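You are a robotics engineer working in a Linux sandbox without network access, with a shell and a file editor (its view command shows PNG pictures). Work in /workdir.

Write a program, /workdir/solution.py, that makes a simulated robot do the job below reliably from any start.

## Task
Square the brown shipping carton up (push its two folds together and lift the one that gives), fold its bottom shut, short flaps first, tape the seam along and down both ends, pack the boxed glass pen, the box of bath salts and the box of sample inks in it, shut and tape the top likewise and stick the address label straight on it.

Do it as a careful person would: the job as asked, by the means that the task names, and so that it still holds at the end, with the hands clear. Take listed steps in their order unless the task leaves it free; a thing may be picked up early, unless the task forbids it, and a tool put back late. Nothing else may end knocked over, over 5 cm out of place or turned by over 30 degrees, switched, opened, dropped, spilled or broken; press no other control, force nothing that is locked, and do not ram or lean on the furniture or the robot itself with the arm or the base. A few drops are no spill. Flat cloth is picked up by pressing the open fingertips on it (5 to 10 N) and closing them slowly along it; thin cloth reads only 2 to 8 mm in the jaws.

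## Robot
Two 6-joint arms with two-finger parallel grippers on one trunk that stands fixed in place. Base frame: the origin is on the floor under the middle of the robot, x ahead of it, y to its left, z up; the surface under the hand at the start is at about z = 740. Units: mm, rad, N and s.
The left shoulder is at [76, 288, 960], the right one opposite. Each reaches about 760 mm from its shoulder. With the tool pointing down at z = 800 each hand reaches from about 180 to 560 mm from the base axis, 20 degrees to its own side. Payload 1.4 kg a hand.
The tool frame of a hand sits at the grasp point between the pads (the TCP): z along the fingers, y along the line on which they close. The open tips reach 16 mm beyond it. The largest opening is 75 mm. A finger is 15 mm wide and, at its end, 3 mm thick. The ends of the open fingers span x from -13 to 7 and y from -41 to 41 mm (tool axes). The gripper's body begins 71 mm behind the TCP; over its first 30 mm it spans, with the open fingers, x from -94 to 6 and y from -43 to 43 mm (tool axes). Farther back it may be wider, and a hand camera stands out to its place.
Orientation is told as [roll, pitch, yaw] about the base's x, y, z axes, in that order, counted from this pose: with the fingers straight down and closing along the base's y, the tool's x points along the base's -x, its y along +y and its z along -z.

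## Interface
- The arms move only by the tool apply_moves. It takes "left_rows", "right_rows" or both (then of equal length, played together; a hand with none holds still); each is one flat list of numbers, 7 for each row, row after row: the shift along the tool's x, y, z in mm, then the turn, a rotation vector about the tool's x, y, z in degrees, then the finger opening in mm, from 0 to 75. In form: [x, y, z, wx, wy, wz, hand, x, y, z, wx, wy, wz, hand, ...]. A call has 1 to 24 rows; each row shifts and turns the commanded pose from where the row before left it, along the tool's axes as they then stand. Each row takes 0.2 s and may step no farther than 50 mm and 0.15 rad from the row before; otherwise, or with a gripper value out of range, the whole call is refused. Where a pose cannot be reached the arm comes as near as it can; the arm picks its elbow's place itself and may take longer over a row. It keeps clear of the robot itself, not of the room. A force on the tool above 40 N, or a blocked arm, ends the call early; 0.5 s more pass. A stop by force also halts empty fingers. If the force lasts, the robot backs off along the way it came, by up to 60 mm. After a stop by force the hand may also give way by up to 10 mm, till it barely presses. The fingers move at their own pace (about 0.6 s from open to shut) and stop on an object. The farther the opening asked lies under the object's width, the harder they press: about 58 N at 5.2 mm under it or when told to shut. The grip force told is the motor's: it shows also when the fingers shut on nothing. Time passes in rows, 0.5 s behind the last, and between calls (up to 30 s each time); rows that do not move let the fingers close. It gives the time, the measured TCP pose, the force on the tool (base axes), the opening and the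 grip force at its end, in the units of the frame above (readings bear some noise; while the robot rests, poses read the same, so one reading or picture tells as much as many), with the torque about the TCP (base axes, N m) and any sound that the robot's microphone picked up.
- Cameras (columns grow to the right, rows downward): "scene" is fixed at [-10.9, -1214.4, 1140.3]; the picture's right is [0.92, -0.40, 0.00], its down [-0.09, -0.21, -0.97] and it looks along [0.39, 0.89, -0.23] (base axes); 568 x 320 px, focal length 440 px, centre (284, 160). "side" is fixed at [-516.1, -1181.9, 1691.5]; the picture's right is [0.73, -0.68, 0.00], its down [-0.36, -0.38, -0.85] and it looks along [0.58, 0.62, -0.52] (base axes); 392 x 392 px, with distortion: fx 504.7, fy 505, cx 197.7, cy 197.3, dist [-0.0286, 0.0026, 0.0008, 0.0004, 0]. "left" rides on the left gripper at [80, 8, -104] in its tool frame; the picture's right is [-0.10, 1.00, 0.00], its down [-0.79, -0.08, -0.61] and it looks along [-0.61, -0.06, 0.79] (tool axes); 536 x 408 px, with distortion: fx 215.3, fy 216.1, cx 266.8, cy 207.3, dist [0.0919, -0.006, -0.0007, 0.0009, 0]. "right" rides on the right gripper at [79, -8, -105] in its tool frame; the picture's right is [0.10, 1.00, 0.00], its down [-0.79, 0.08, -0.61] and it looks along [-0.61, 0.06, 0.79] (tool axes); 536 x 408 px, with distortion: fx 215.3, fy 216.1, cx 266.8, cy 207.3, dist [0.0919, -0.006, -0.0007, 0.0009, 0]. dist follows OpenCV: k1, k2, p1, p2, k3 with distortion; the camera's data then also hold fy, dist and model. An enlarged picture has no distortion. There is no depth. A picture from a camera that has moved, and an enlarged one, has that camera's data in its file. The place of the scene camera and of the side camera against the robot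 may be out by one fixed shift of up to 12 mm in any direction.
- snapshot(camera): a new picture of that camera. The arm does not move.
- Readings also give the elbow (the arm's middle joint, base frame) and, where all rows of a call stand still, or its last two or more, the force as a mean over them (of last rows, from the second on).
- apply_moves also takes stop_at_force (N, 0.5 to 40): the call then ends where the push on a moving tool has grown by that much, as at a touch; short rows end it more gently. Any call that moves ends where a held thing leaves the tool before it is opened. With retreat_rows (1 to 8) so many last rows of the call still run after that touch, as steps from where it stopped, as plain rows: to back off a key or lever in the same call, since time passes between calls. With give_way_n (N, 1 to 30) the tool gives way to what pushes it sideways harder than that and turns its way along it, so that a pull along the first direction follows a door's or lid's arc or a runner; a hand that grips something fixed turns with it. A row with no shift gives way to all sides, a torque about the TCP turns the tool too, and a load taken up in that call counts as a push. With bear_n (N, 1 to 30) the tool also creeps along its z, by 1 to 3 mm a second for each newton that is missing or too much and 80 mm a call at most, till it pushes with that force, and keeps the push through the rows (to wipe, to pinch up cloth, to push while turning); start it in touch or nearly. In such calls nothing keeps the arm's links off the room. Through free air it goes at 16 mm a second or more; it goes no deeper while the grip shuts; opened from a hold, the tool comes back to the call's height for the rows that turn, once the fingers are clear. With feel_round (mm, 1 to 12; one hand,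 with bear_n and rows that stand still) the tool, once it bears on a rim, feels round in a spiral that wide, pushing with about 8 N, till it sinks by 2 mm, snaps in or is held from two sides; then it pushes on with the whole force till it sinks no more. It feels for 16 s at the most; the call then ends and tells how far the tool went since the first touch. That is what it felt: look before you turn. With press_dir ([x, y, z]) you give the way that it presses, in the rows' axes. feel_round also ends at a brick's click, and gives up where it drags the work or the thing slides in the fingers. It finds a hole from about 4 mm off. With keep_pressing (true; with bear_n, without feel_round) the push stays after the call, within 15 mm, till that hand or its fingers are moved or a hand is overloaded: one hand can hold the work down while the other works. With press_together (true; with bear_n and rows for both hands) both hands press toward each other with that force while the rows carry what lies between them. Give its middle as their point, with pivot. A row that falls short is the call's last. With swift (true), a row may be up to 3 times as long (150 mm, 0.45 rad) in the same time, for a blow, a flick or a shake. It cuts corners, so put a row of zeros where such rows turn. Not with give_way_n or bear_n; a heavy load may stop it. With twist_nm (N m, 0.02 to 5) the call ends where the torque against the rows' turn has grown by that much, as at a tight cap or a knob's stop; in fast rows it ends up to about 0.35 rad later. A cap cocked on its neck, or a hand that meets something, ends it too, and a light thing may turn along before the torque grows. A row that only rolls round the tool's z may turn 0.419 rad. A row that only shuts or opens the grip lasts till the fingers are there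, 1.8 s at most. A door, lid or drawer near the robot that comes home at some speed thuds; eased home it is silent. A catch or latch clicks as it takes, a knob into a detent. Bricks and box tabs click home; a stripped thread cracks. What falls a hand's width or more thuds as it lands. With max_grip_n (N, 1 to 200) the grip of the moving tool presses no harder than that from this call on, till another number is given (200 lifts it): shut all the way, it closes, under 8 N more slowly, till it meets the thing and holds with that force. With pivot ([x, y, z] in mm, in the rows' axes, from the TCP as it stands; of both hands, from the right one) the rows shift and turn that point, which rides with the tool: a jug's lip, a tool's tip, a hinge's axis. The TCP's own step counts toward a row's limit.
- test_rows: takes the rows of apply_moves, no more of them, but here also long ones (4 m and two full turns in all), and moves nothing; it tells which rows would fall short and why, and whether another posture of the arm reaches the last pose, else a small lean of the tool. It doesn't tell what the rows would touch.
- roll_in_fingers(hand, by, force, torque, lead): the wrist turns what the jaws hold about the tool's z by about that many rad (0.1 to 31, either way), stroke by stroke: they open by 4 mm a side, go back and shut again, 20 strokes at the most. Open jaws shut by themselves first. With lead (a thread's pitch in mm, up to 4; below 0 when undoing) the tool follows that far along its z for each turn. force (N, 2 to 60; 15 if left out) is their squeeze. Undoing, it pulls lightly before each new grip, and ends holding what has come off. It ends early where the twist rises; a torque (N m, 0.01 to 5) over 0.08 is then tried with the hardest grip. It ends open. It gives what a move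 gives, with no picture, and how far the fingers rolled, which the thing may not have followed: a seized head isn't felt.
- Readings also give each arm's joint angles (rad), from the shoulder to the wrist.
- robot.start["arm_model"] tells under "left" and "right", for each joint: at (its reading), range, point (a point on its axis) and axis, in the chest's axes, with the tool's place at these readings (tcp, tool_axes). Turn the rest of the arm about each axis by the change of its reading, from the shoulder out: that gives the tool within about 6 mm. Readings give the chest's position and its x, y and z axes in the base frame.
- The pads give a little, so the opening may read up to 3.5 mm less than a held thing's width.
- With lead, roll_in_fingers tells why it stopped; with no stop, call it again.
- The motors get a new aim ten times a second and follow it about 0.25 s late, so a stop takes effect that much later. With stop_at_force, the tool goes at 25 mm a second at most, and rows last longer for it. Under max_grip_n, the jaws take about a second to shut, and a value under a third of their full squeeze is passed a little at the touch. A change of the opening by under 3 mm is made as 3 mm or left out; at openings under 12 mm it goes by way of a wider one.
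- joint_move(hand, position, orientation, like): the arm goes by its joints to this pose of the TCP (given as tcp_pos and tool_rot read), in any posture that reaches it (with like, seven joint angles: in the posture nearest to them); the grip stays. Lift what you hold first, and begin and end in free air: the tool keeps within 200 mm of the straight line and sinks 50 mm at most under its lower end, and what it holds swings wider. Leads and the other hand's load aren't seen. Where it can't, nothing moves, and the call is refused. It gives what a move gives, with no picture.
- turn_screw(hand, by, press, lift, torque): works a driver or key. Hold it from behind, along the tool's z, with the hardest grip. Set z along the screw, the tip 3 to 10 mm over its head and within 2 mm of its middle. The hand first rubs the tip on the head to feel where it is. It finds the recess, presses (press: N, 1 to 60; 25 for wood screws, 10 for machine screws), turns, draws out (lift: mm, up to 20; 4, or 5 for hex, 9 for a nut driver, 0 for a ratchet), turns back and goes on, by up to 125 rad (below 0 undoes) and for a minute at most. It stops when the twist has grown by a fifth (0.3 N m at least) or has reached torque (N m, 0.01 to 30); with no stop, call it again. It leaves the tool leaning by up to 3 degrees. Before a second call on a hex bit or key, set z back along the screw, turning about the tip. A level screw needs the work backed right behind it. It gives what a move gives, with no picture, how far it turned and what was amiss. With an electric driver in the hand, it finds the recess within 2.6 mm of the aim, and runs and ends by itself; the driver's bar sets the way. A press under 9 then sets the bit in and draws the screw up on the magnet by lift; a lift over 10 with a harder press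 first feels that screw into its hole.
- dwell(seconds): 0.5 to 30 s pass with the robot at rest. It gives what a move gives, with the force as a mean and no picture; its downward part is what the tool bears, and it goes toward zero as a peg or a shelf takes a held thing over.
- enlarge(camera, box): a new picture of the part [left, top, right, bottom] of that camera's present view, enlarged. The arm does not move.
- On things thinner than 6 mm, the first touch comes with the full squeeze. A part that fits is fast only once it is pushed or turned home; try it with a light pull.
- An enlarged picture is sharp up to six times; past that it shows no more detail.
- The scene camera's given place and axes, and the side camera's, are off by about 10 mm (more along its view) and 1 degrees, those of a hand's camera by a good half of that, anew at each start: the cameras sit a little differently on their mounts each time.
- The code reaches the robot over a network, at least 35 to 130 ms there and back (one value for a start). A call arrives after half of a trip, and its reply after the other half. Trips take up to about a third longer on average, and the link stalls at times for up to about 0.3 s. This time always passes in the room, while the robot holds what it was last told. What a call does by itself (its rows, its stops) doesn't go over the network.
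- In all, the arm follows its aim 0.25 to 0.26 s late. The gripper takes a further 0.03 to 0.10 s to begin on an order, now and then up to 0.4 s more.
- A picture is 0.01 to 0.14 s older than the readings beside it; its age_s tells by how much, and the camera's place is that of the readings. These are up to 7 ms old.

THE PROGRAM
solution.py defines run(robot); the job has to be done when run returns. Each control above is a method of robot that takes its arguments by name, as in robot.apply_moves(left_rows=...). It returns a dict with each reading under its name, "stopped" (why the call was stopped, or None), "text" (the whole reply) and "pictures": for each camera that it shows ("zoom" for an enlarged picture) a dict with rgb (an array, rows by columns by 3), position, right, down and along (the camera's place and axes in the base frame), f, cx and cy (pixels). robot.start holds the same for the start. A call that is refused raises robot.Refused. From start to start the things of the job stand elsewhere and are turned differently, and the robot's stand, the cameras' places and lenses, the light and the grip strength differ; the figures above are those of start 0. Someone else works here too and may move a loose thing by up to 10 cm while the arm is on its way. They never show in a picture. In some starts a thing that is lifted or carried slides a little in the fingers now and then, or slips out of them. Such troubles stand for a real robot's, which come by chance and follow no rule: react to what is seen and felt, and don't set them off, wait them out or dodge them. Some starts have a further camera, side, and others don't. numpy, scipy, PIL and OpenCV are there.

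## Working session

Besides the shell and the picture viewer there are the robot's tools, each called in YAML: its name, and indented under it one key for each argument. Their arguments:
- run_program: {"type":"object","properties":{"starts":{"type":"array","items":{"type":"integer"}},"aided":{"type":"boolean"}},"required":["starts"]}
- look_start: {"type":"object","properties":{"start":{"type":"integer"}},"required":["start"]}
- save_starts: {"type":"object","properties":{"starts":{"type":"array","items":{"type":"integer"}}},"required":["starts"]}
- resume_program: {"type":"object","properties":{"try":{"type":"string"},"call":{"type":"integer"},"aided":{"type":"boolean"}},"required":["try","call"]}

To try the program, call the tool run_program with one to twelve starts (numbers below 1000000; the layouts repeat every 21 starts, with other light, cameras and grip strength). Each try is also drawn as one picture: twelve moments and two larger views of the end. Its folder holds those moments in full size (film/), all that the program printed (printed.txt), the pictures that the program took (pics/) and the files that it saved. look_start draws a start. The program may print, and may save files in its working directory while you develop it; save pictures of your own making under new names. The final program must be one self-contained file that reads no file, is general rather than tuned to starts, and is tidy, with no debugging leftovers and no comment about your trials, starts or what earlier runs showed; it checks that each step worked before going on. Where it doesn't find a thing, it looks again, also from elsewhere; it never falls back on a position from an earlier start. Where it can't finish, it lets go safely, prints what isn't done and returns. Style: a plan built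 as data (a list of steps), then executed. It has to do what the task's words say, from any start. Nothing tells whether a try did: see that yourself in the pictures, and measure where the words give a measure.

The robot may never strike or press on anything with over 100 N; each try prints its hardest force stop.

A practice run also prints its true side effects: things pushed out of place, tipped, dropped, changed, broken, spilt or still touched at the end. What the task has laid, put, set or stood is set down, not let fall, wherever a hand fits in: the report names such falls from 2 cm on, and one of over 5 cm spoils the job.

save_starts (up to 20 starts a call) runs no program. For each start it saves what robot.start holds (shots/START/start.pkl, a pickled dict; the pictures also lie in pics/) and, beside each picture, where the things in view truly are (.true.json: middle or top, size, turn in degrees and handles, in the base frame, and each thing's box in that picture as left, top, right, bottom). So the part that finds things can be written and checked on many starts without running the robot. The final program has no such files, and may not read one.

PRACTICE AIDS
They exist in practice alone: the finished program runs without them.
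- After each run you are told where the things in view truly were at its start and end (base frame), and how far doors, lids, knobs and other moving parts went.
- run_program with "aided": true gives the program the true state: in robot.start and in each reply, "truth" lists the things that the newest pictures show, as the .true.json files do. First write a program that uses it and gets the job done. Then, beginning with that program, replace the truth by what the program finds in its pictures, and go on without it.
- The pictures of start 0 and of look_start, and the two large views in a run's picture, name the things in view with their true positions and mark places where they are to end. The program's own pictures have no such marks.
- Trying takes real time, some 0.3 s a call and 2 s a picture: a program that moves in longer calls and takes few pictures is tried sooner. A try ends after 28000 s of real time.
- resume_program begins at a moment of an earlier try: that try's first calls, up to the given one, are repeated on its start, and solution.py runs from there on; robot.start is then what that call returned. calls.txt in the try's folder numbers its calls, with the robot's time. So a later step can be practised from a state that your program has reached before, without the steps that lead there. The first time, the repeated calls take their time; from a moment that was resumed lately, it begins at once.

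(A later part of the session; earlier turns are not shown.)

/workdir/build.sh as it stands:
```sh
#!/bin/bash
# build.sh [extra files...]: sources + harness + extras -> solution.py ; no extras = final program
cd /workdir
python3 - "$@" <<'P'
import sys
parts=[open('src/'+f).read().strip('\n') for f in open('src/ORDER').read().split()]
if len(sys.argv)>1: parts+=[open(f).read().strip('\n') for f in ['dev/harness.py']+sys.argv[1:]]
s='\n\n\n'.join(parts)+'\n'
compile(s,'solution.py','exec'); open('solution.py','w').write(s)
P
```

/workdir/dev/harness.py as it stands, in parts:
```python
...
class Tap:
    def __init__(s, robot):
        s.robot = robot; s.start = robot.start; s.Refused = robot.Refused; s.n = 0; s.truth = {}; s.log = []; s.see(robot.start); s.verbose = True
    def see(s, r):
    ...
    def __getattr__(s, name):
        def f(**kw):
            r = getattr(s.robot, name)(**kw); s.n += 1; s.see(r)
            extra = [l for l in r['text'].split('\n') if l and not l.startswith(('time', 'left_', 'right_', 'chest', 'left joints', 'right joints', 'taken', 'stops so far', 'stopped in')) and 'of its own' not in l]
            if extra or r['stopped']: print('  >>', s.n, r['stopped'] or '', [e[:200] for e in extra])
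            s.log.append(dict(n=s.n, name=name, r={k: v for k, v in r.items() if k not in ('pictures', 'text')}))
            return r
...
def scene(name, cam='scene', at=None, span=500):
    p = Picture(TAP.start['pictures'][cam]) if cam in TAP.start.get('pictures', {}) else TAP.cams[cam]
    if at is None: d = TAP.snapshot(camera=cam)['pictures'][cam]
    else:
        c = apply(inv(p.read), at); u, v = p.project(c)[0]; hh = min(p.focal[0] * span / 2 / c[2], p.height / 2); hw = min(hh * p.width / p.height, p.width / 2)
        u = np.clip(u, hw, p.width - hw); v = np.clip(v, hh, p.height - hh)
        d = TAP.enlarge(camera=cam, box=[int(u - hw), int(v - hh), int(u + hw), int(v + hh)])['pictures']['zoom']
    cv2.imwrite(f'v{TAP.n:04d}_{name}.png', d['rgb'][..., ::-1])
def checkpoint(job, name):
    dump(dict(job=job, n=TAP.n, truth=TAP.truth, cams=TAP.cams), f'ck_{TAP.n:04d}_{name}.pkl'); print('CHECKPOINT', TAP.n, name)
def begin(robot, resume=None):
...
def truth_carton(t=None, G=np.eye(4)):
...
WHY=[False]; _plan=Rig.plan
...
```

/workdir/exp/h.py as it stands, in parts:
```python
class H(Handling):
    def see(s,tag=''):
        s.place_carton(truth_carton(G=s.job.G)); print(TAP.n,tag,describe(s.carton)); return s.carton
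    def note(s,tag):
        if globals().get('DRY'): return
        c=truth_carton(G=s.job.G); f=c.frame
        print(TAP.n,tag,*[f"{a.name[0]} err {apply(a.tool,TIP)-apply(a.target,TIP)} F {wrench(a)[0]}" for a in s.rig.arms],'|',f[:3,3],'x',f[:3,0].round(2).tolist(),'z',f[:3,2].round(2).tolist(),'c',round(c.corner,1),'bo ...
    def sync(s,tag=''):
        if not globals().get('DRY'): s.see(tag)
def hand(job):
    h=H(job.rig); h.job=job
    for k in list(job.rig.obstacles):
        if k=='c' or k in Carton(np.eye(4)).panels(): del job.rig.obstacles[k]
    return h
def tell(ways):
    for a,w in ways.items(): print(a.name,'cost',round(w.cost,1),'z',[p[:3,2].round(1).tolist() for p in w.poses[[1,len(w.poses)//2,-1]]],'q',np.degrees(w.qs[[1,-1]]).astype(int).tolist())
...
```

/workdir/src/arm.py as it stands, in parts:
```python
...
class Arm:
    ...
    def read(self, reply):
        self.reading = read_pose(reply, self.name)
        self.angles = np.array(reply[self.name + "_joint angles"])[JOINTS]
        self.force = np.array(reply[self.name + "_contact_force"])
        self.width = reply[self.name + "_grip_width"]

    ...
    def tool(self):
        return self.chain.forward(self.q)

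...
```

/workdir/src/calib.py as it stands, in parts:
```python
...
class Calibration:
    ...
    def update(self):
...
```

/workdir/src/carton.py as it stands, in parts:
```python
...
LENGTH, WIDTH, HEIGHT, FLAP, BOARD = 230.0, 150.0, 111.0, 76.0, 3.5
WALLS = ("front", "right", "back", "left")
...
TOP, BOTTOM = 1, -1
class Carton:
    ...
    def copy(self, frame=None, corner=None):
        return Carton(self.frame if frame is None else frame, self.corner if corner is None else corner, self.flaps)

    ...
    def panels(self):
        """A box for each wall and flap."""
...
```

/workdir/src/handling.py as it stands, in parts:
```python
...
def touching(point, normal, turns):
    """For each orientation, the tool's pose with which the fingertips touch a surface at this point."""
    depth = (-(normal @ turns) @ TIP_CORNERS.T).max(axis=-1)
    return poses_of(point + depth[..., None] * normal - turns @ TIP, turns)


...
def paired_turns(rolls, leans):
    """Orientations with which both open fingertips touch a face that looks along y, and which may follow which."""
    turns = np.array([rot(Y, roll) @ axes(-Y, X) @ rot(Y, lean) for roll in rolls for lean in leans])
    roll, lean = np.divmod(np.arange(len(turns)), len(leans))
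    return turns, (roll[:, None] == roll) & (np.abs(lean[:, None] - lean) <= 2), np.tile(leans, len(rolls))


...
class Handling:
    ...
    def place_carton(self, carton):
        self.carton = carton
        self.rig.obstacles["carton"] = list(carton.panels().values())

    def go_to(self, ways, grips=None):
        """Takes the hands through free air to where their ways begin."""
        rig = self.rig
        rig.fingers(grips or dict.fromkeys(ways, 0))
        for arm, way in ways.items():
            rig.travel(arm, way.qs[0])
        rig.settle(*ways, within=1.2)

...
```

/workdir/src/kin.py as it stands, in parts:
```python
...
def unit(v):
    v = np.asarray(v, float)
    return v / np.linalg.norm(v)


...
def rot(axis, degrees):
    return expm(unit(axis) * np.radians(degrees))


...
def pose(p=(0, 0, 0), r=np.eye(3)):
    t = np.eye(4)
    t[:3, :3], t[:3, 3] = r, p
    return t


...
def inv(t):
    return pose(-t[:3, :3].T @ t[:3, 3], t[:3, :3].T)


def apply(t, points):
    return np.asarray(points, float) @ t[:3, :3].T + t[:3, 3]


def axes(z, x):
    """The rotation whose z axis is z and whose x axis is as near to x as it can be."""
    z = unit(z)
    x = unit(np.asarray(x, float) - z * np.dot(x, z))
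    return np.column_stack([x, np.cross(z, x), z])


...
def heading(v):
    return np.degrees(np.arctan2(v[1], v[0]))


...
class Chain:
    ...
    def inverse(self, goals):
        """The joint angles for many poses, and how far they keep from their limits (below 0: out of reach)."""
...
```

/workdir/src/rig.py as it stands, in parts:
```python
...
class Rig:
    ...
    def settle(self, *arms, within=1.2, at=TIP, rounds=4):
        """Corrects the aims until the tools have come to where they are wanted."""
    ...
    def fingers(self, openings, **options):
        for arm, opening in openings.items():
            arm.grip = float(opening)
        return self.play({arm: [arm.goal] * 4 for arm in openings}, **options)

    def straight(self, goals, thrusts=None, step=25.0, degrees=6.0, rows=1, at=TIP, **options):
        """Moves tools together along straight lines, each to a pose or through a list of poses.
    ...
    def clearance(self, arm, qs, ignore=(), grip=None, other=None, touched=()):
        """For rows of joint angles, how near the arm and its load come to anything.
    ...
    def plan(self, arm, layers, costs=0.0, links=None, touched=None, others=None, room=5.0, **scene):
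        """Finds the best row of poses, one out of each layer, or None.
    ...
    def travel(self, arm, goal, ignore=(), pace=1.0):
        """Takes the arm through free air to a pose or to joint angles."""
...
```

```bash
cd /workdir && cat > exp/tape.py <<'E'
ROLLER,ROLLER_R=np.array([142,-49.5,0]),12.0
def closed_face(c,end):
    f=c.frame; x=f[:3,0]*(-np.sign(f[1,0])); x=unit(x*[1,1,0])
    return pose(f[:3,3]+Z*(HEIGHT+BOARD)/2,axes(Z,x))
def gun_at(top,u,w,alpha,v=0):
    r=top[:3,:3]@axes(-Y,X)@rot(Z,-alpha)
    return pose(apply(top,[u,v,w])-r@ROLLER,r)
def hold_flaps(h,top,end,u=-92):
    rig=h.rig; L=rig.left; c=h.carton
    turns,links,leans=paired_turns([0,180],np.arange(-56,57,8))
    keys=[(62,0),(36,0),(20,0),(0,0)]
    faces=np.array([top@pose([u,0,w],axes(-Y,X)) for w,_ in keys])
    shut=c.copy(); shut.flaps.update({(w,end):90 for w in WALLS})
    way=rig.plan(L,faces[:,None]@touching(0*Y,Y,turns),costs=((np.abs(leans)-30)/25)**2,links=links,grip=50,ignore=('carton',),touched=[list(shut.panels().values())]*4)
    tell({L:way}); h.go_to({L:way},{L:50})
    for k,F in ((1,1),(2,6),(3,12)):
        rig.straight({L:way.poses[k]},{L:-F*Z},rows=4); h.note('hold')
    h.place_carton(shut); return way
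E
cat > exp/e22.py <<'E'
def run(robot):
    WHY[0]=True
    job=begin(robot,'036*/ck_0270*'); rig=job.rig; L,R=rig.arms; h=hand(job); dry=globals().get('DRY'); gun=job.gun
    c=h.see(); top=closed_face(c,BOTTOM); print(top)
    way=hold_flaps(h,top,BOTTOM)
    rig.fingers({L:30}); h.note('narrow'); scene('hold',at=top[:3,3],span=450)
    keys=[(150,-55),(130.5,-55),(130.5,-25),(130.5,-4),(126,6),(114,12),(60,12),(0,12),(-30,12)]
    al=np.arange(40,96,5)
    for u,w in keys:
        T=np.array([gun_at(top,u,w,a)@gun.grasp for a in al]); qs,sl=R.chain.inverse(T); cl=rig.clearance(R,qs,ignore=('carton',))
        print(u,w,np.degrees(sl).round().astype(int),cl.round().astype(int))
    rig.travel(R,gun_at(top,165,-55,75)@gun.grasp); at=apply(inv(gun.grasp),ROLLER); rig.settle(R,at=at); h.note('ready')
    scene('ready',at=top[:3,3],span=450); print(TAP.truth['red_tape_gun'],(R.tool@inv(gun.grasp))[:3,3]-job.G[:3,3]); checkpoint(job,'ready')
E
./build.sh exp/common.py exp/h.py exp/tape.py exp/e22.py && python3 tools/dry.py 4
```

```text
270  at [ 411.8 -176.9  871.5] x [0.13, -0.99, 0.0] z [-0.0, -0.0, -1.0] corner 89.3 bot(f,r,b,l) [53.1 87.9 45.8 88.3] top [ 1.5  0.  -0.2  0.8]
[[   0.1    1.     0.   411.8]
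 [  -1.     0.1    0.  -176.9]
 [   0.    -0.     1.   928.8]
 [   0.     0.     0.     1. ]]
left cost 0.5 z [[0.1, -0.5, -0.8], [0.1, -0.5, -0.8], [0.1, -0.5, -0.8]] q [[44, 38, 54, 60, 70, -33], [44, 37, 64, 51, 70, -33]]
150 -55 [10 11 12 13 14 15 16 18 19 20 21 22] [ -1  24  42  60  80 100 119 123 122 121 121 120]
130.5 -55 [12 12 13 14 14 15 16 17 18 19 19 20] [-15  10  29  45  64  83 101 119 122 121 121 120]
130.5 -25 [16 17 18 19 20 21 22 23 23 24 25 25] [ -4   7  26  48  71  95 111 126 142 151 151 150]
130.5 -4 [19 20 22 23 24 25 26 27 28 28 29 29] [-10   8  30  53  77 102 118 133 148 164 172 171]
126 6 [21 22 24 25 26 27 28 29 30 30 31 31] [-13   7  29  53  77 102 118 133 148 163 170 173]
114 12 [23 24 25 27 28 29 29 30 31 31 31 32] [-21  -1  22  46  70  94 111 126 141 153 157 160]
60 12 [28 29 29 30 30 30 30 31 30 30 30 29] [-45 -30 -15   4  25  46  66  79  90  99 108 111]
0 12 [37 36 36 35 35 34 34 33 32 31 30 29] [-54 -47 -48 -31 -20  -5  12  23  32  41  49  58]
-30 12 [34 36 38 39 38 37 36 35 34 33 31 30] [-45 -53 -47 -49 -38 -27 -16  -5   4  12  21  29]
{'name': 'red tape gun', 'centre': [450.0, -544.0, 828.0], 'size': [307.0, 125.0, 58.0], 'yaw': 43.0, 'tilt': 0, 'foot_top_z': [798.0, 858.0], 'handles': [[394.0, -621.0, 828.0]], 'n': 270} [ 435.7 -353.6 1023.6]
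CHECKPOINT 280 ready
dry ok: robot s 16 cpu s 0
```

```bash
cd /workdir && sed -i 's/np.abs(leans)-30/np.abs(leans)-48/' exp/tape.py && ./build.sh exp/common.py exp/h.py exp/tape.py exp/e22.py && python3 tools/dry.py 4 | sed -n '6,15p'
```

```text
left cost 0.2 z [[0.1, -0.7, -0.7], [0.1, -0.7, -0.7], [0.1, -0.7, -0.7]] q [[40, 25, 83, 32, 59, -30], [40, 26, 90, 24, 59, -30]]
150 -55 [10 11 12 13 14 15 16 18 19 20 21 22] [ 30  48  65  83 103 124 124 123 122 121 121 120]
130.5 -55 [12 12 13 14 14 15 16 17 18 19 19 20] [ 14  34  49  67  87 108 124 123 122 121 121 120]
130.5 -25 [16 17 18 19 20 21 22 23 23 24 25 25] [ 28  44  62  82 101 119 138 153 152 151 151 150]
130.5 -4 [19 20 22 23 24 25 26 27 28 28 29 29] [ 37  55  75  92 110 128 144 160 173 172 172 171]
126 6 [21 22 24 25 26 27 28 29 30 30 31 31] [ 37  57  77  94 112 128 143 159 175 178 178 178]
114 12 [23 24 25 27 28 29 29 30 31 31 31 32] [ 27  49  72  89 105 120 135 151 166 178 178 178]
60 12 [28 29 29 30 30 30 30 31 30 30 30 29] [-18   4  28  50  64  78  92 106 119 127 127 128]
0 12 [37 36 36 35 35 34 34 33 32 31 30 29] [-40 -29 -14   5  17  28  39  50  61  67  68  69]
-30 12 [34 36 38 39 38 37 36 35 34 33 31 30] [-53 -37 -30 -17  -6   3  13  23  33  37  38  39]
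```

resume_program:
  try: "036_start4"
  call: 270
  aided: true

```text
start 4: the program ran to its end; ended at 658 s after 16 calls; force stops 0; side effects: po carton front bottom is still touched; po gun is still touched; picture: runs/037_start4/film.png
truly, at the start (base frame, mm): brown shipping carton middle [353.0, -154.0, 742.0], turned -77.0 degrees; boxed glass pen middle [313.0, 116.0, 756.0], turned 73.0 degrees; brown shipping carton inside top [305.0, -165.0, 818.0], turned -77.0 degrees; box of bath salts middle [478.0, 219.0, 760.0], turned -14.0 degrees; box of sample inks middle [436.0, 91.0, 762.0], turned -161.0 degrees; address label middle [581.0, 65.0, 815.0], turned -85.0 degrees; brown shipping carton left wall middle [344.0, -115.0, 748.0], turned to 2.0 degrees (shut 90.0, open 0.0); brown shipping carton front bottom flap middle [262.0, -175.0, 742.0], turned to 0.0 degrees (shut 90.0, open 0.0); brown shipping carton back wall middle [386.0, -301.0, 751.0], turned to 178.0 degrees (shut 90.0, open 0.0); brown shipping carton left bottom flap middle [257.0, -135.0, 748.0], turned to 0.0 degrees (shut 90.0, open 0.0); brown shipping carton back bottom flap middle [295.0, -321.0, 751.0], turned to 0.0 degrees (shut 90.0, open 0.0); brown shipping carton front top flap middle [445.0, -134.0, 742.0], turned to 0.0 degrees (shut 90.0, open 0.0); brown shipping carton left top flap middle [432.0, -95.0, 748.0], turned to 0.0 degrees (shut 90.0, open 0.0); brown shipping carton right wall middle [395.0, -340.0, 744.0], turned to 2.0 degrees (shut 90.0, open 0.0); brown shipping carton back top flap middle [478.0, -280.0, 751.0], turned to 0.0 degrees (shut 90.0, open 0.0); brown shipping carton right bottom flap middle [307.0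, -359.0, 744.0], turned to -0.0 degrees (shut 90.0, open 0.0)
truly, at the end (base frame, mm): brown shipping carton middle [337.0, -192.0, 871.0], turned -85.0 degrees; boxed glass pen middle [295.0, 322.0, 756.0], turned 79.0 degrees; brown shipping carton inside top [413.0, -185.0, 921.0], turned -85.0 degrees; box of bath salts middle [502.0, 368.0, 760.0], turned -1.0 degrees; box of sample inks middle [412.0, 321.0, 762.0], turned -151.0 degrees; address label middle [581.0, 65.0, 815.0], turned -85.0 degrees; brown shipping carton left bottom flap middle [406.0, -108.0, 923.0], turned to 90.0 degrees (shut 90.0, open 0.0); red tape gun middle [427.0, -357.0, 1024.0], turned -80.0 degrees; brown shipping carton left wall middle [403.0, -70.0, 871.0], turned to 89.2 degrees (shut 90.0, open 0.0); brown shipping carton front bottom flap middle [375.0, -189.0, 927.0], turned to 90.3 degrees (shut 90.0, open 0.0); brown shipping carton back bottom flap middle [463.0, -182.0, 954.0], turned to 45.7 degrees (shut 90.0, open 0.0); brown shipping carton right bottom flap middle [421.0, -264.0, 923.0], turned to 90.0 degrees (shut 90.0, open 0.0); brown shipping carton back wall middle [490.0, -180.0, 871.0], turned to 90.8 degrees (shut 90.0, open 0.0); brown shipping carton left top flap middle [403.0, -70.0, 781.0], turned to 0.8 degrees (shut 90.0, open 0.0); brown shipping carton right wall middle [425.0, -302.0, 871.0], turned to 89.2 degrees (shut 90.0, open 0.0); brown shipping carton front top flap middle [340.0, -192.0, 778.0], turned to 3.8 degrees (shut 90.0, open 0.0)
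truly, parts that move: brown shipping carton left wall turns from 90 (shut) to 0 (open) degrees: 2 at the start, 2 to 89.3 on the way, 89.2 at the end; brown shipping carton front bottom flap turns from 90 (shut) to 0 (open) degrees: 0 at the start, 0 to 90.3 on the way, 90.3 at the end; brown shipping carton back wall turns from 90 (shut) to 0 (open) degrees: 178 at the start, 90.7 to 178 on the way, 90.8 at the end; brown shipping carton left bottom flap turns from 90 (shut) to 0 (open) degrees: 0 at the start, 0 to 90 on the way, 90 at the end; brown shipping carton back bottom flap turns from 90 (shut) to 0 (open) degrees: 0 at the start, 0 to 45.8 on the way, 45.7 at the end; brown shipping carton front top flap turns from 90 (shut) to 0 (open) degrees: 0 at the start, 0 to 3.9 on the way, 3.8 at the end; brown shipping carton left top flap turns from 90 (shut) to 0 (open) degrees: 0 at the start, 0 to 0.8 on the way, 0.8 at the end; brown shipping carton right wall turns from 90 (shut) to 0 (open) degrees: 2 at the start, 2 to 89.3 on the way, 89.2 at the end
270  at [ 411.8 -176.9  871.5] x [0.13, -0.99, 0.0] z [-0.0, -0.0, -1.0] corner 89.3 bot(f,r,b,l) [53.1 87.9 45.8 88.3] top [ 1.5  0.  -0.2  0.8]
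[[   0.1    1.     0.   411.8]
 [  -1.     0.1    0.  -176.9]
 [   0.    -0.     1.   928.8]
 [   0.     0.     0.     1. ]]
left cost 0.2 z [[0.1, -0.7, -0.7], [0.1, -0.7, -0.7], [0.1, -0.7, -0.7]] q [[40, 25, 83, 32, 59, -30], [40, 26, 90, 24, 59, -30]]
275 hold l err [-4.3  2.7 -3.9] F [-0.2  1.4  0.8] r err [ 1.4  0.8 -0.1] F [0.4 0.3 4.3] | [ 419.7 -177.4  871.5] x [0.11, -0.99, 0.0] z [-0.0, -0.0, -1.0] c 89.3 bot [53 88 46 88] top [1 0 1 1]
276 hold l err [-13.3   9.  -13.4] F [ 1.   0.  -4.2] r err [ 1.4  0.8 -0.1] F [0.4 0.3 4.3] | [ 420.9 -177.3  871.4] x [0.11, -0.99, -0.0] z [-0.0, 0.0, -1.0] c 89.2 bot [70 88 46 89] top [0 0 2 1]
277 hold l err [-10.9   6.7  -5.7] F [  1.1  -0.5 -11.7] r err [ 1.4  0.8 -0.1] F [0.4 0.3 4.3] | [ 420.8 -177.2  871.4] x [0.11, -0.99, -0.0] z [0.0, 0.0, -1.0] c 89.2 bot [90 90 46 90] top [0 0 2 1]
278 narrow l err [-9.   6.2 -5. ] F [  1.   -1.  -12.8] r err [1.8 0.5 0.6] F [0.4 0.3 4.1] | [ 415.9 -177.9  871.3] x [0.11, -0.99, 0.0] z [0.0, -0.0, -1.0] c 89.2 bot [90 90 46 90] top [4 0 1 1]
150 -55 [10 11 12 13 14 15 16 18 19 20 21 22] [ 30  48  65  83 103 124 124 123 122 121 121 120]
130.5 -55 [12 12 13 14 14 15 16 17 18 19 19 20] [ 14  34  49  67  87 108 124 123 122 121 121 120]
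130.5 -25 [16 17 18 19 20 21 22 23 23 24 25 25] [ 28  44  62  82 101 119 138 153 152 151 151 150]
130.5 -4 [19 20 22 23 24 25 26 27 28 28 29 29] [ 37  55  75  92 110 128 144 160 173 172 172 171]
126 6 [21 22 24 25 26 27 28 29 30 30 31 31] [ 37  57  77  94 112 128 143 159 175 178 178 178]
114 12 [23 24 25 27 28 29 29 30 31 31 31 32] [ 27  49  72  89 105 120 135 151 166 178 178 178]
60 12 [28 29 29 30 30 30 30 31 30 30 30 29] [-18   4  28  50  64  78  92 106 119 127 127 128]
0 12 [37 36 36 35 35 34 34 33 32 31 30 29] [-40 -29 -14   5  17  28  39  50  61  67  68  69]
-30 12 [34 36 38 39 38 37 36 35 34 33 31 30] [-53 -37 -30 -17  -6   3  13  23  33  37  38  39]
285 ready l err [-8.2  5.5 -5.4] F [  0.9  -0.8 -12.7] r err [-1.6  2.2 -0. ] F [ 1.9 -0.3  4.2] | [ 415.9 -177.9  871.3] x [0.11, -0.99, -0.0] z [0.0, 0.0, -1.0] c 89.2 bot [90 90 46 90] top [4 0 1 1]
{'name': 'red tape gun', 'centre': [427.0, -357.0, 1024.0], 'size': [307.0, 125.0, 58.0], 'yaw': -80.0, 'tilt': 91, 'foot_top_z': [859.0, 1188.0], 'handles': [[421.0, -318.0, 1110.0]], 'n': 286} [ 434.3 -350.9 1023.7]
CHECKPOINT 286 ready
```

```bash
cd /workdir && ls runs/037_start4/*.png && python3 tools/mont.py 2 runs/037_start4/v*.png; cat tools/mont.py
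```

```text
runs/037_start4/film.png
runs/037_start4/v0279_hold.png
runs/037_start4/v0286_ready.png
import sys
from PIL import Image
def mont(files,cols,out,scale=1):
    ims=[Image.open(f).convert('RGB') for f in files]
    ims=[i.resize((int(i.width*scale),int(i.height*scale)),Image.LANCZOS) for i in ims]
    w=max(i.width for i in ims);h=max(i.height for i in ims)
    rows=(len(ims)+cols-1)//cols
    M=Image.new('RGB',(w*cols,h*rows))
    for k,i in enumerate(ims): M.paste(i,((k%cols)*w,(k//cols)*h))
    M.save(out)
if __name__=='__main__':
    mont(sys.argv[4:],int(sys.argv[2]),sys.argv[1],float(sys.argv[3]))Traceback (most recent call last):
  File "/workdir/tools/mont.py", line 12, in <module>
    mont(sys.argv[4:],int(sys.argv[2]),sys.argv[1],float(sys.argv[3]))
                      ~~~^^^^^^^^^^^^^
ValueError: invalid literal for int() with base 10: 'runs/037_start4/v0279_hold.png'
```

View /workdir/runs/037_start4/v0286_ready.png

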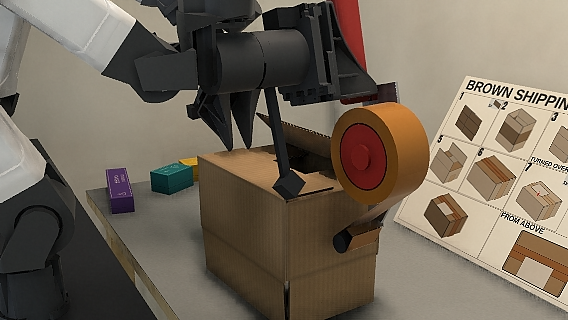

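```bash
cd /workdir && python3 - <<'E'
s=open('exp/tape.py').read()
s=s.replace("keys=[(62,0),(36,0),(20,0),(0,0)]","keys=[(60,0),(32,0),(16,0),(0,0)]").replace("grip=50","grip=75").replace("h.go_to({L:way},{L:50})","h.go_to({L:way},{L:75})").replace("((1,1),(2,6),(3,12))","((1,2),(2,8),(3,14))")
s+='''
def roll(h,gun,top,keys,**o):
    rig=h.rig; R=rig.right; at=apply(inv(gun.grasp),ROLLER)
    rig.straight({R:[gun_at(top,u,w,a)@gun.grasp for u,w,a,_,_ in keys]},{R:[top[:3,:3]@[fu,0,fw] for _,_,_,fu,fw in keys]},at=at,**{'step':8,**o})
    g=inv(top)@R.tool@inv(gun.grasp); t=TAP.truth['red_tape_gun']
    ts=apply(inv(top)@h.job.G,t['centre']); hs=apply(inv(top)@h.job.G,t['handles'][0])
    print(TAP.n,keys[-1],'roller',apply(g,ROLLER),'alpha',round(np.degrees(np.arctan2(-g[2,0],g[0,0])),1),'c',g[:3,3],'true',ts,'a',round(np.degrees(np.arctan2(*(hs-ts)[[2,0]]*[1,-1]))+10.5,1),'F',top[:3,:3].T@R.force,'w',R.width)
    if not globals().get('DRY'):
        c=truth_carton(G=h.job.G); print('     carton',apply(inv(top),c.frame[:3,3]),'yaw',round(heading(top[:3,:3].T@c.frame[:3,0]),1),np.array([c.flaps[w,-1] for w in WALLS]),np.array([c.flaps[w,1] for w in WALLS]))
'''
open('exp/tape.py','w').write(s)
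E
cat > exp/e22.py <<'E'
def run(robot):
    WHY[0]=True
    job=begin(robot,'036*/ck_0270*'); rig=job.rig; L,R=rig.arms; h=hand(job); dry=globals().get('DRY'); gun=job.gun
    c=h.see(); top=closed_face(c,BOTTOM)
    way=hold_flaps(h,top,BOTTOM)
    rig.fingers({L:34}); rig.straight({L:way.poses[-1]},{L:-11*Z},rows=2); h.note('narrow'); h.sync(); top=job.top=closed_face(h.carton,BOTTOM)
    rig.travel(R,gun_at(top,165,-50,75)@gun.grasp); at=apply(inv(gun.grasp),ROLLER); rig.settle(R,at=at); h.note('ready')
    checkpoint(job,'ready'); keys0=set(TAP.truth)
    for n,keys in enumerate([[(140,-50,75,0,0)],[(130.5,-50,75,0,0),(130.5,-50,75,-3,0)],[(130.5,-30,75,-3,1)],[(130.5,-5,75,-3,2)],[(127,5,75,-3,-1),(116,12,75,-2,-4)],[(80,12,75,-2,-5)],[(20,12,75,-2,-5)]]):
        roll(h,gun,top,keys,rows=3)
        if n in (1,3,5,6): scene('tape',at=apply(top,[100,0,0]),span=260)
    print([TAP.truth[k] for k in set(TAP.truth)-keys0]); checkpoint(job,'half')
E
./build.sh exp/common.py exp/h.py exp/tape.py exp/e22.py && python3 tools/dry.py 4 | tail -4
```

```text
289 (20, 12, 75, -2, -5) roller [20.5 -0.2 11.7] alpha 75.1 c [ 31.7  -0.1 161.6] true [ 361.3   -1.3 -100.8] a 190.5 F [0. 0. 0.] w 0.0
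[]
CHECKPOINT 290 half
dry ok: robot s 28 cpu s 0
```

resume_program:
  try: "036_start4"
  call: 270
  aided: true

```text
start 4: the program ran to its end; ended at 672 s after 26 calls; force stops 0; side effects: po carton back bottom is still touched; po carton front bottom is still touched; po gun is still touched; picture: runs/038_start4/film.png
truly, at the start (base frame, mm): brown shipping carton middle [353.0, -154.0, 742.0], turned -77.0 degrees; boxed glass pen middle [313.0, 116.0, 756.0], turned 73.0 degrees; brown shipping carton inside top [305.0, -165.0, 818.0], turned -77.0 degrees; box of bath salts middle [478.0, 219.0, 760.0], turned -14.0 degrees; box of sample inks middle [436.0, 91.0, 762.0], turned -161.0 degrees; address label middle [581.0, 65.0, 815.0], turned -85.0 degrees; brown shipping carton left wall middle [344.0, -115.0, 748.0], turned to 2.0 degrees (shut 90.0, open 0.0); brown shipping carton front bottom flap middle [262.0, -175.0, 742.0], turned to 0.0 degrees (shut 90.0, open 0.0); brown shipping carton back wall middle [386.0, -301.0, 751.0], turned to 178.0 degrees (shut 90.0, open 0.0); brown shipping carton left bottom flap middle [257.0, -135.0, 748.0], turned to 0.0 degrees (shut 90.0, open 0.0); brown shipping carton back bottom flap middle [295.0, -321.0, 751.0], turned to 0.0 degrees (shut 90.0, open 0.0); brown shipping carton front top flap middle [445.0, -134.0, 742.0], turned to 0.0 degrees (shut 90.0, open 0.0); brown shipping carton left top flap middle [432.0, -95.0, 748.0], turned to 0.0 degrees (shut 90.0, open 0.0); brown shipping carton right wall middle [395.0, -340.0, 744.0], turned to 2.0 degrees (shut 90.0, open 0.0); brown shipping carton back top flap middle [478.0, -280.0, 751.0], turned to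 0.0 degrees (shut 90.0, open 0.0); brown shipping carton right bottom flap middle [307.0, -359.0, 744.0], turned to -0.0 degrees (shut 90.0, open 0.0)
truly, at the end (base frame, mm): brown shipping carton middle [333.0, -193.0, 871.0], turned -83.0 degrees; boxed glass pen middle [295.0, 322.0, 756.0], turned 79.0 degrees; brown shipping carton inside top [410.0, -184.0, 921.0], turned -83.0 degrees; box of bath salts middle [502.0, 368.0, 760.0], turned -1.0 degrees; box of sample inks middle [412.0, 321.0, 762.0], turned -151.0 degrees; address label middle [581.0, 65.0, 815.0], turned -85.0 degrees; brown shipping carton left bottom flap middle [400.0, -107.0, 923.0], turned to 90.0 degrees (shut 90.0, open 0.0); red tape gun middle [415.0, -208.0, 1090.0], turned -63.0 degrees; brown shipping carton left wall middle [396.0, -69.0, 871.0], turned to 89.3 degrees (shut 90.0, open 0.0); brown shipping carton front bottom flap middle [371.0, -188.0, 927.0], turned to 90.3 degrees (shut 90.0, open 0.0); brown shipping carton back bottom flap middle [448.0, -181.0, 927.0], turned to 90.3 degrees (shut 90.0, open 0.0); brown shipping carton back wall middle [486.0, -176.0, 871.0], turned to 90.7 degrees (shut 90.0, open 0.0); brown shipping carton left top flap middle [396.0, -69.0, 782.0], turned to 0.8 degrees (shut 90.0, open 0.0); brown shipping carton right bottom flap middle [419.0, -263.0, 923.0], turned to 90.0 degrees (shut 90.0, open 0.0); brown shipping carton front top flap middle [334.0, -193.0, 778.0], turned to 1.3 degrees (shut 90.0, open 0.0); brown shipping carton back top flap middle [486.0, -176.0, 778.0], turned to 0.1 degrees (shut 90.0, open 0.0)
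truly, parts that move: brown shipping carton left wall turns from 90 (shut) to 0 (open) degrees: 2 at the start, 2 to 89.3 on the way, 89.3 at the end; brown shipping carton front bottom flap turns from 90 (shut) to 0 (open) degrees: 0 at the start, 0 to 90.3 on the way, 90.3 at the end; brown shipping carton back wall turns from 90 (shut) to 0 (open) degrees: 178 at the start, 90.7 to 178 on the way, 90.7 at the end; brown shipping carton left bottom flap turns from 90 (shut) to 0 (open) degrees: 0 at the start, 0 to 90 on the way, 90 at the end; brown shipping carton back bottom flap turns from 90 (shut) to 0 (open) degrees: 0 at the start, 0 to 90.3 on the way, 90.3 at the end; brown shipping carton front top flap turns from 90 (shut) to 0 (open) degrees: 0 at the start, 0 to 1.5 on the way, 1.3 at the end; brown shipping carton left top flap turns from 90 (shut) to 0 (open) degrees: 0 at the start, 0 to 0.8 on the way, 0.8 at the end; brown shipping carton right wall turns from 90 (shut) to 0 (open) degrees: 2 at the start, 2 to 89.3 on the way, 89.3 at the end
, -0.99, -0.0] z [-0.0, 0.0, -1.0] c 89.3 bot [71 89 73 89] top [1 0 0 1]
277 hold l err [-6.3  3.6 -6.1] F [  0.1   0.2 -13.1] r err [1.3 0.9 0.1] F [0.5 0.3 4.2] | [ 411.9 -176.8  871.3] x [0.13, -0.99, -0.0] z [-0.0, 0.0, -1.0] c 89.3 bot [90 90 90 90] top [1 0 0 1]
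279 narrow l err [-3.6  0.9 -4.2] F [ -0.2   0.8 -10.2] r err [1.4 0.8 0.6] F [0.5 0.3 4.1] | [ 411.9 -176.9  871.4] x [0.13, -0.99, -0.0] z [-0.0, 0.0, -1.0] c 89.3 bot [90 90 90 90] top [1 0 0 1]
279  at [ 411.9 -176.9  871.4] x [0.13, -0.99, -0.0] z [-0.0, 0.0, -1.0] corner 89.3 bot(f,r,b,l) [90.3 90.  90.3 90. ] top [1.3 0.  0.1 0.8]
285 ready l err [-3.8  1.  -4.6] F [ -0.2   0.7 -10.2] r err [-1.   0.2 -2.3] F [ 3.  -0.   4.2] | [ 411.9 -176.9  871.4] x [0.13, -0.99, -0.0] z [-0.0, 0.0, -1.0] c 89.3 bot [90 90 90 90] top [1 0 0 1]
CHECKPOINT 285 ready
286 (140, -50, 75, 0, 0) roller [142.    2.2 -46. ] alpha 74.6 c [152.    0.5 104. ] true [152.1   0.6 102.4] a 74.9 F [ 2.4 -0.1 -4. ] w 21.8
     carton [  0.    0.  -57.2] yaw -0.0 [90.3 90.  90.3 90. ] [1.3 0.  0.1 0.8]
287 (130.5, -50, 75, -3, 0) roller [130.1   0.9 -47.3] alpha 74.9 c [140.9   0.2 102.7] true [143.1   0.7 102.4] a 74.9 F [ 3.8  1.  -2.2] w 21.8
     carton [ -0.2   0.  -57.1] yaw 0.1 [90.3 90.  90.3 90. ] [1.3 0.  0.1 0.8]
289 (130.5, -30, 75, -3, 1) roller [129.5   4.5 -23.7] alpha 75.0 c [140.7   1.  126.2] true [142.2   1.8 125.4] a 75.4 F [  2.2   1.5 -10.2] w 21.8
     carton [ -0.9   0.1 -56.7] yaw 0.1 [90.3 90.  90.3 90. ] [1.3 0.  0.1 0.8]
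290 (130.5, -5, 75, -3, 2) roller [117.1  12.3  12.1] alpha 76.3 c [131.7   3.7 161.5] true [132.5   4.9 161.4] a 76.2 F [-0.1 -1.9 -7.1] w 21.8
     carton [ -0.3   0.1 -57.3] yaw 0.2 [90.3 90.  90.3 90. ] [1.3 0.  0.1 0.8]
  >> 292  ['heard: rip']
292 (116, 12, 75, -2, -4) roller [101.7   2.   11.7] alpha 76.9 c [117.6   1.2 161.2] true [118.    1.6 161.4] a 77.3 F [ 1.8  1.4 -2. ] w 21.8
     carton [ -0.3   0.1 -57.2] yaw 0.1 [90.3 90.  90.3 90. ] [1.3 0.  0.1 0.8]
  >> 293  ['heard: rip']
293 (80, 12, 75, -2, -5) roller [67.9  1.8 11.2] alpha 76.8 c [ 83.5   1.8 160.7] true [ 83.9   2.6 161.4] a 76.8 F [ 0.7 -4.3 -1.1] w 21.8
     carton [ -0.3   0.1 -57.2] yaw 0.1 [90.3 90.  90.3 90. ] [1.3 0.  0.1 0.8]
  >> 295  ['heard: rip']
295 (20, 12, 75, -2, -5) roller [ 8.1  1.8 11.6] alpha 76.7 c [ 23.6   1.5 161.2] true [ 23.5   2.7 161.4] a 77.3 F [ 2.9 -1.7 -0.5] w 21.8
     carton [ -0.3   0.1 -57.2] yaw 0.1 [90.3 90.  90.3 90. ] [1.3 0.  0.1 0.8]
[]
CHECKPOINT 296 half
```

```bash
cd /workdir; python3 tools/mont.py /tmp/m.png 2 1.3 runs/038_start4/v*.png
```

```text
(no output)
```

View /tmp/m.png

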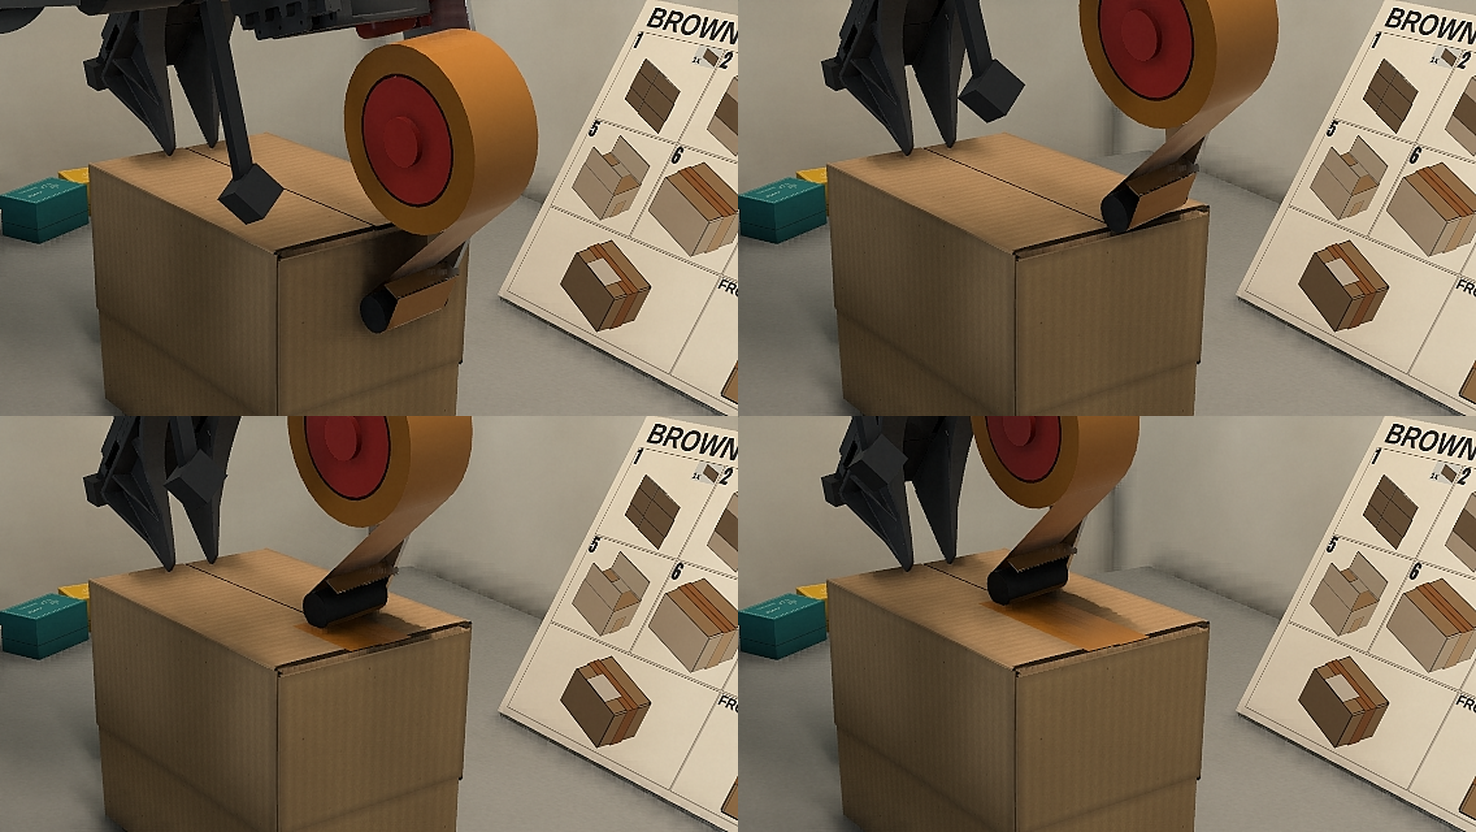

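```bash
cd /workdir && python3 - <<'E'
s=open('dev/harness.py').read()
s=s.replace("            if extra or r['stopped']:","            s.heard = getattr(s,'heard_',[]); s.heard_ = s.heard = s.heard + [e for e in extra if 'heard' in e]\n            if extra or r['stopped']:")
s=s.replace("s.verbose = True","s.verbose = True; s.heard_ = []; s.heard = []")
open('dev/harness.py','w').write(s)
E
cat > exp/e23.py <<'E'
def run(robot):
    WHY[0]=True
    job=begin(robot,'038*/ck_0285*'); rig=job.rig; L,R=rig.arms; h=hand(job); dry=globals().get('DRY'); gun=job.gun
    c=h.see(); top=job.top
    for a,F in ((75,5.5),(90,3),(90,5.5),(102,4),(102,7)):
        roll(h,gun,top,[(142,-60,a,0,0)]); rig.settle(R,at=apply(inv(gun.grasp),ROLLER))
        roll(h,gun,top,[(130.5,-60,a,0,0),(130.5,-60,a,-F,0)],rows=4)
        roll(h,gun,top,[(130.5,-30,a,-F,0)],step=5)
        scene('tape',at=apply(top,[110,0,-20]),span=200)
        if TAP.heard: break
        roll(h,gun,top,[(130.5,-30,a,0,0),(142,-30,a,0,0)])
    checkpoint(job,'wall')
E
./build.sh exp/common.py exp/h.py exp/tape.py exp/e23.py && python3 tools/dry.py 4 | tail -2
```

```text
CHECKPOINT 310 wall
dry ok: robot s 33 cpu s 0
```

resume_program:
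  try: "038_start4"
  call: 285
  aided: true

```text
start 4: the program ran to its end; ended at 690 s after 26 calls; force stops 0; side effects: po carton back bottom is still touched; po carton front bottom is still touched; po gun is still touched; picture: runs/039_start4/film.png
truly, at the start (base frame, mm): brown shipping carton middle [353.0, -154.0, 742.0], turned -77.0 degrees; boxed glass pen middle [313.0, 116.0, 756.0], turned 73.0 degrees; brown shipping carton inside top [305.0, -165.0, 818.0], turned -77.0 degrees; box of bath salts middle [478.0, 219.0, 760.0], turned -14.0 degrees; box of sample inks middle [436.0, 91.0, 762.0], turned -161.0 degrees; address label middle [581.0, 65.0, 815.0], turned -85.0 degrees; brown shipping carton left wall middle [344.0, -115.0, 748.0], turned to 2.0 degrees (shut 90.0, open 0.0); brown shipping carton front bottom flap middle [262.0, -175.0, 742.0], turned to 0.0 degrees (shut 90.0, open 0.0); brown shipping carton back wall middle [386.0, -301.0, 751.0], turned to 178.0 degrees (shut 90.0, open 0.0); brown shipping carton left bottom flap middle [257.0, -135.0, 748.0], turned to 0.0 degrees (shut 90.0, open 0.0); brown shipping carton back bottom flap middle [295.0, -321.0, 751.0], turned to 0.0 degrees (shut 90.0, open 0.0); brown shipping carton front top flap middle [445.0, -134.0, 742.0], turned to 0.0 degrees (shut 90.0, open 0.0); brown shipping carton left top flap middle [432.0, -95.0, 748.0], turned to 0.0 degrees (shut 90.0, open 0.0); brown shipping carton right wall middle [395.0, -340.0, 744.0], turned to 2.0 degrees (shut 90.0, open 0.0); brown shipping carton back top flap middle [478.0, -280.0, 751.0], turned to 0.0 degrees (shut 90.0, open 0.0); brown shipping carton right bottom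 flap middle [307.0, -359.0, 744.0], turned to -0.0 degrees (shut 90.0, open 0.0)
truly, at the end (base frame, mm): brown shipping carton middle [333.0, -185.0, 878.0], turned -83.0 degrees; boxed glass pen middle [295.0, 322.0, 756.0], turned 79.0 degrees; box of bath salts middle [502.0, 368.0, 760.0], turned -1.0 degrees; box of sample inks middle [412.0, 321.0, 762.0], turned -151.0 degrees; address label middle [581.0, 65.0, 815.0], turned -85.0 degrees; brown shipping carton left bottom flap middle [399.0, -95.0, 925.0], turned to 90.0 degrees (shut 90.0, open 0.0); red tape gun middle [427.0, -360.0, 1037.0], turned 88.0 degrees; brown shipping carton left wall middle [395.0, -61.0, 871.0], turned to 89.3 degrees (shut 90.0, open 0.0); brown shipping carton front bottom flap middle [371.0, -177.0, 933.0], turned to 90.3 degrees (shut 90.0, open 0.0); brown shipping carton back bottom flap middle [447.0, -169.0, 933.0], turned to 90.3 degrees (shut 90.0, open 0.0); brown shipping carton back wall middle [486.0, -168.0, 878.0], turned to 90.7 degrees (shut 90.0, open 0.0); brown shipping carton left top flap middle [396.0, -66.0, 781.0], turned to 0.8 degrees (shut 90.0, open 0.0); brown shipping carton right bottom flap middle [419.0, -251.0, 934.0], turned to 90.0 degrees (shut 90.0, open 0.0); brown shipping carton right wall middle [424.0, -292.0, 885.0], turned to 89.3 degrees (shut 90.0, open 0.0); brown shipping carton front top flap middle [334.0, -190.0, 784.0], turned to 1.3 degrees (shut 90.0, open 0.0); brown shipping carton back top flap middle [486.0, -173.0, 784.0], turned to 0.1 degrees (shut 90.0, open 0.0)
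truly, parts that move: brown shipping carton left wall turns from 90 (shut) to 0 (open) degrees: 2 at the start, 2 to 89.3 on the way, 89.3 at the end; brown shipping carton front bottom flap turns from 90 (shut) to 0 (open) degrees: 0 at the start, 0 to 90.3 on the way, 90.3 at the end; brown shipping carton back wall turns from 90 (shut) to 0 (open) degrees: 178 at the start, 90.7 to 178 on the way, 90.7 at the end; brown shipping carton left bottom flap turns from 90 (shut) to 0 (open) degrees: 0 at the start, 0 to 90 on the way, 90 at the end; brown shipping carton back bottom flap turns from 90 (shut) to 0 (open) degrees: 0 at the start, 0 to 90.3 on the way, 90.3 at the end; brown shipping carton front top flap turns from 90 (shut) to 0 (open) degrees: 0 at the start, 0 to 1.5 on the way, 1.3 at the end; brown shipping carton left top flap turns from 90 (shut) to 0 (open) degrees: 0 at the start, 0 to 0.8 on the way, 0.8 at the end; brown shipping carton right wall turns from 90 (shut) to 0 (open) degrees: 2 at the start, 2 to 89.3 on the way, 89.3 at the end
ler [144.3  -0.6 -59.5] alpha 74.6 c [154.4  -0.2  90.5] true [153.8  -2.6  90.4] a 75.4 F [ 2.1  2.2 -2.5] w 21.8
     carton [  0.    0.  -57.2] yaw -0.0 [90.3 90.  90.3 90. ] [1.3 0.  0.1 0.8]
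291 (130.5, -60, 75, -5.5, 0) roller [123.9   1.1 -56.3] alpha 76.0 c [137.7  -0.5  93.4] true [140.6  -3.1  94.4] a 75.8 F [ 5.2  2.2 -4.3] w 22.0
     carton [ -5.2   0.6 -53.3] yaw 0.2 [90.3 90.  90.3 90. ] [1.3 0.  0.1 0.8]
292 (130.5, -30, 75, -5.5, 0) roller [120.7  -3.  -33.8] alpha 76.5 c [135.8  -0.9 115.8] true [137.7  -2.7 116.4] a 76.7 F [ 3.6  0.6 -7.8] w 21.8
     carton [ -8.    0.5 -51. ] yaw 0.2 [90.3 90.  90.3 90. ] [1.3 0.  0.1 0.8]
294 (142, -30, 75, 0, 0) roller [143.5  -2.3 -33.6] alpha 74.4 c [153.   -0.8 116.4] true [153.8  -2.6 116.4] a 74.6 F [-0.8 -2.8 -4.3] w 21.8
     carton [ -0.3   0.5 -57.2] yaw 0.2 [90.3 90.  90.3 90. ] [1.3 0.  0.1 0.8]
295 (142, -60, 90, 0, 0) roller [140.   -1.5 -61.1] alpha 90.2 c [190.   -0.5  80.7] true [190.   -2.9  80.4] a 90.7 F [-0.8  0.4 -0.1] w 21.8
     carton [ -0.3   0.5 -57.2] yaw 0.2 [90.3 90.  90.3 90. ] [1.3 0.  0.1 0.8]
300 (130.5, -60, 90, -3, 0) roller [129.2  -0.3 -58.3] alpha 90.3 c [179.3  -0.3  83.5] true [180.9  -2.8  83.4] a 90.7 F [ 3.6  3.  -3.7] w 21.8
     carton [ -0.7   0.6 -57. ] yaw 0.2 [90.3 90.  90.3 90. ] [1.3 0.  0.1 0.8]
301 (130.5, -30, 90, -3, 0) roller [128.6  -2.9 -34.3] alpha 90.5 c [179.3  -0.9 107.3] true [179.9  -2.7 107.4] a 90.8 F [  2.6  -0.9 -10.1] w 21.8
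     carton [ -2.    0.5 -56. ] yaw 0.2 [90.3 90.  90.3 90. ] [1.3 0.  0.1 0.8]
303 (142, -30, 90, 0, 0) roller [143.6  -2.7 -33.4] alpha 89.6 c [192.2  -0.8 108.9] true [192.1  -2.1 109.4] a 90.1 F [-2.8 -3.1 -5.5] w 21.8
     carton [ -0.5   0.5 -57.2] yaw 0.2 [90.3 90.  90.3 90. ] [1.3 0.  0.1 0.8]
304 (142, -60, 90, 0, 0) roller [143.6  -1.8 -61.6] alpha 89.8 c [192.6   0.2  80.5] true [192.1  -2.1  80.4] a 90.2 F [-0.7 -0.3 -0.6] w 21.8
     carton [ -0.5   0.5 -57.2] yaw 0.2 [90.3 90.  90.3 90. ] [1.3 0.  0.1 0.8]
309 (130.5, -60, 90, -5.5, 0) roller [122.9   2.4 -54.2] alpha 91.2 c [175.3   1.3  86.8] true [177.1  -1.3  87.4] a 91.8 F [ 6.6  2.7 -2.5] w 21.8
     carton [ -6.7   0.7 -52.1] yaw 0.3 [90.3 90.  90.3 90. ] [1.3 0.  0.1 0.8]
  >> 310  ['heard: rip']
310 (130.5, -30, 90, -5.5, 0) roller [120.   -3.3 -32.7] alpha 91.7 c [173.8  -1.1 107.7] true [175.9  -3.2 108.4] a 91.9 F [ 7.4  0.7 -8.2] w 21.8
     carton [ -8.6   0.8 -51. ] yaw 0.3 [90.3 90.  90.3 90. ] [1.3 0.  0.1 0.8]
CHECKPOINT 311 wall
```

```bash
cd /workdir && python3 tools/mont.py /tmp/m.png 2 1.3 runs/039_start4/v*.png
```

```text
(no output)
```

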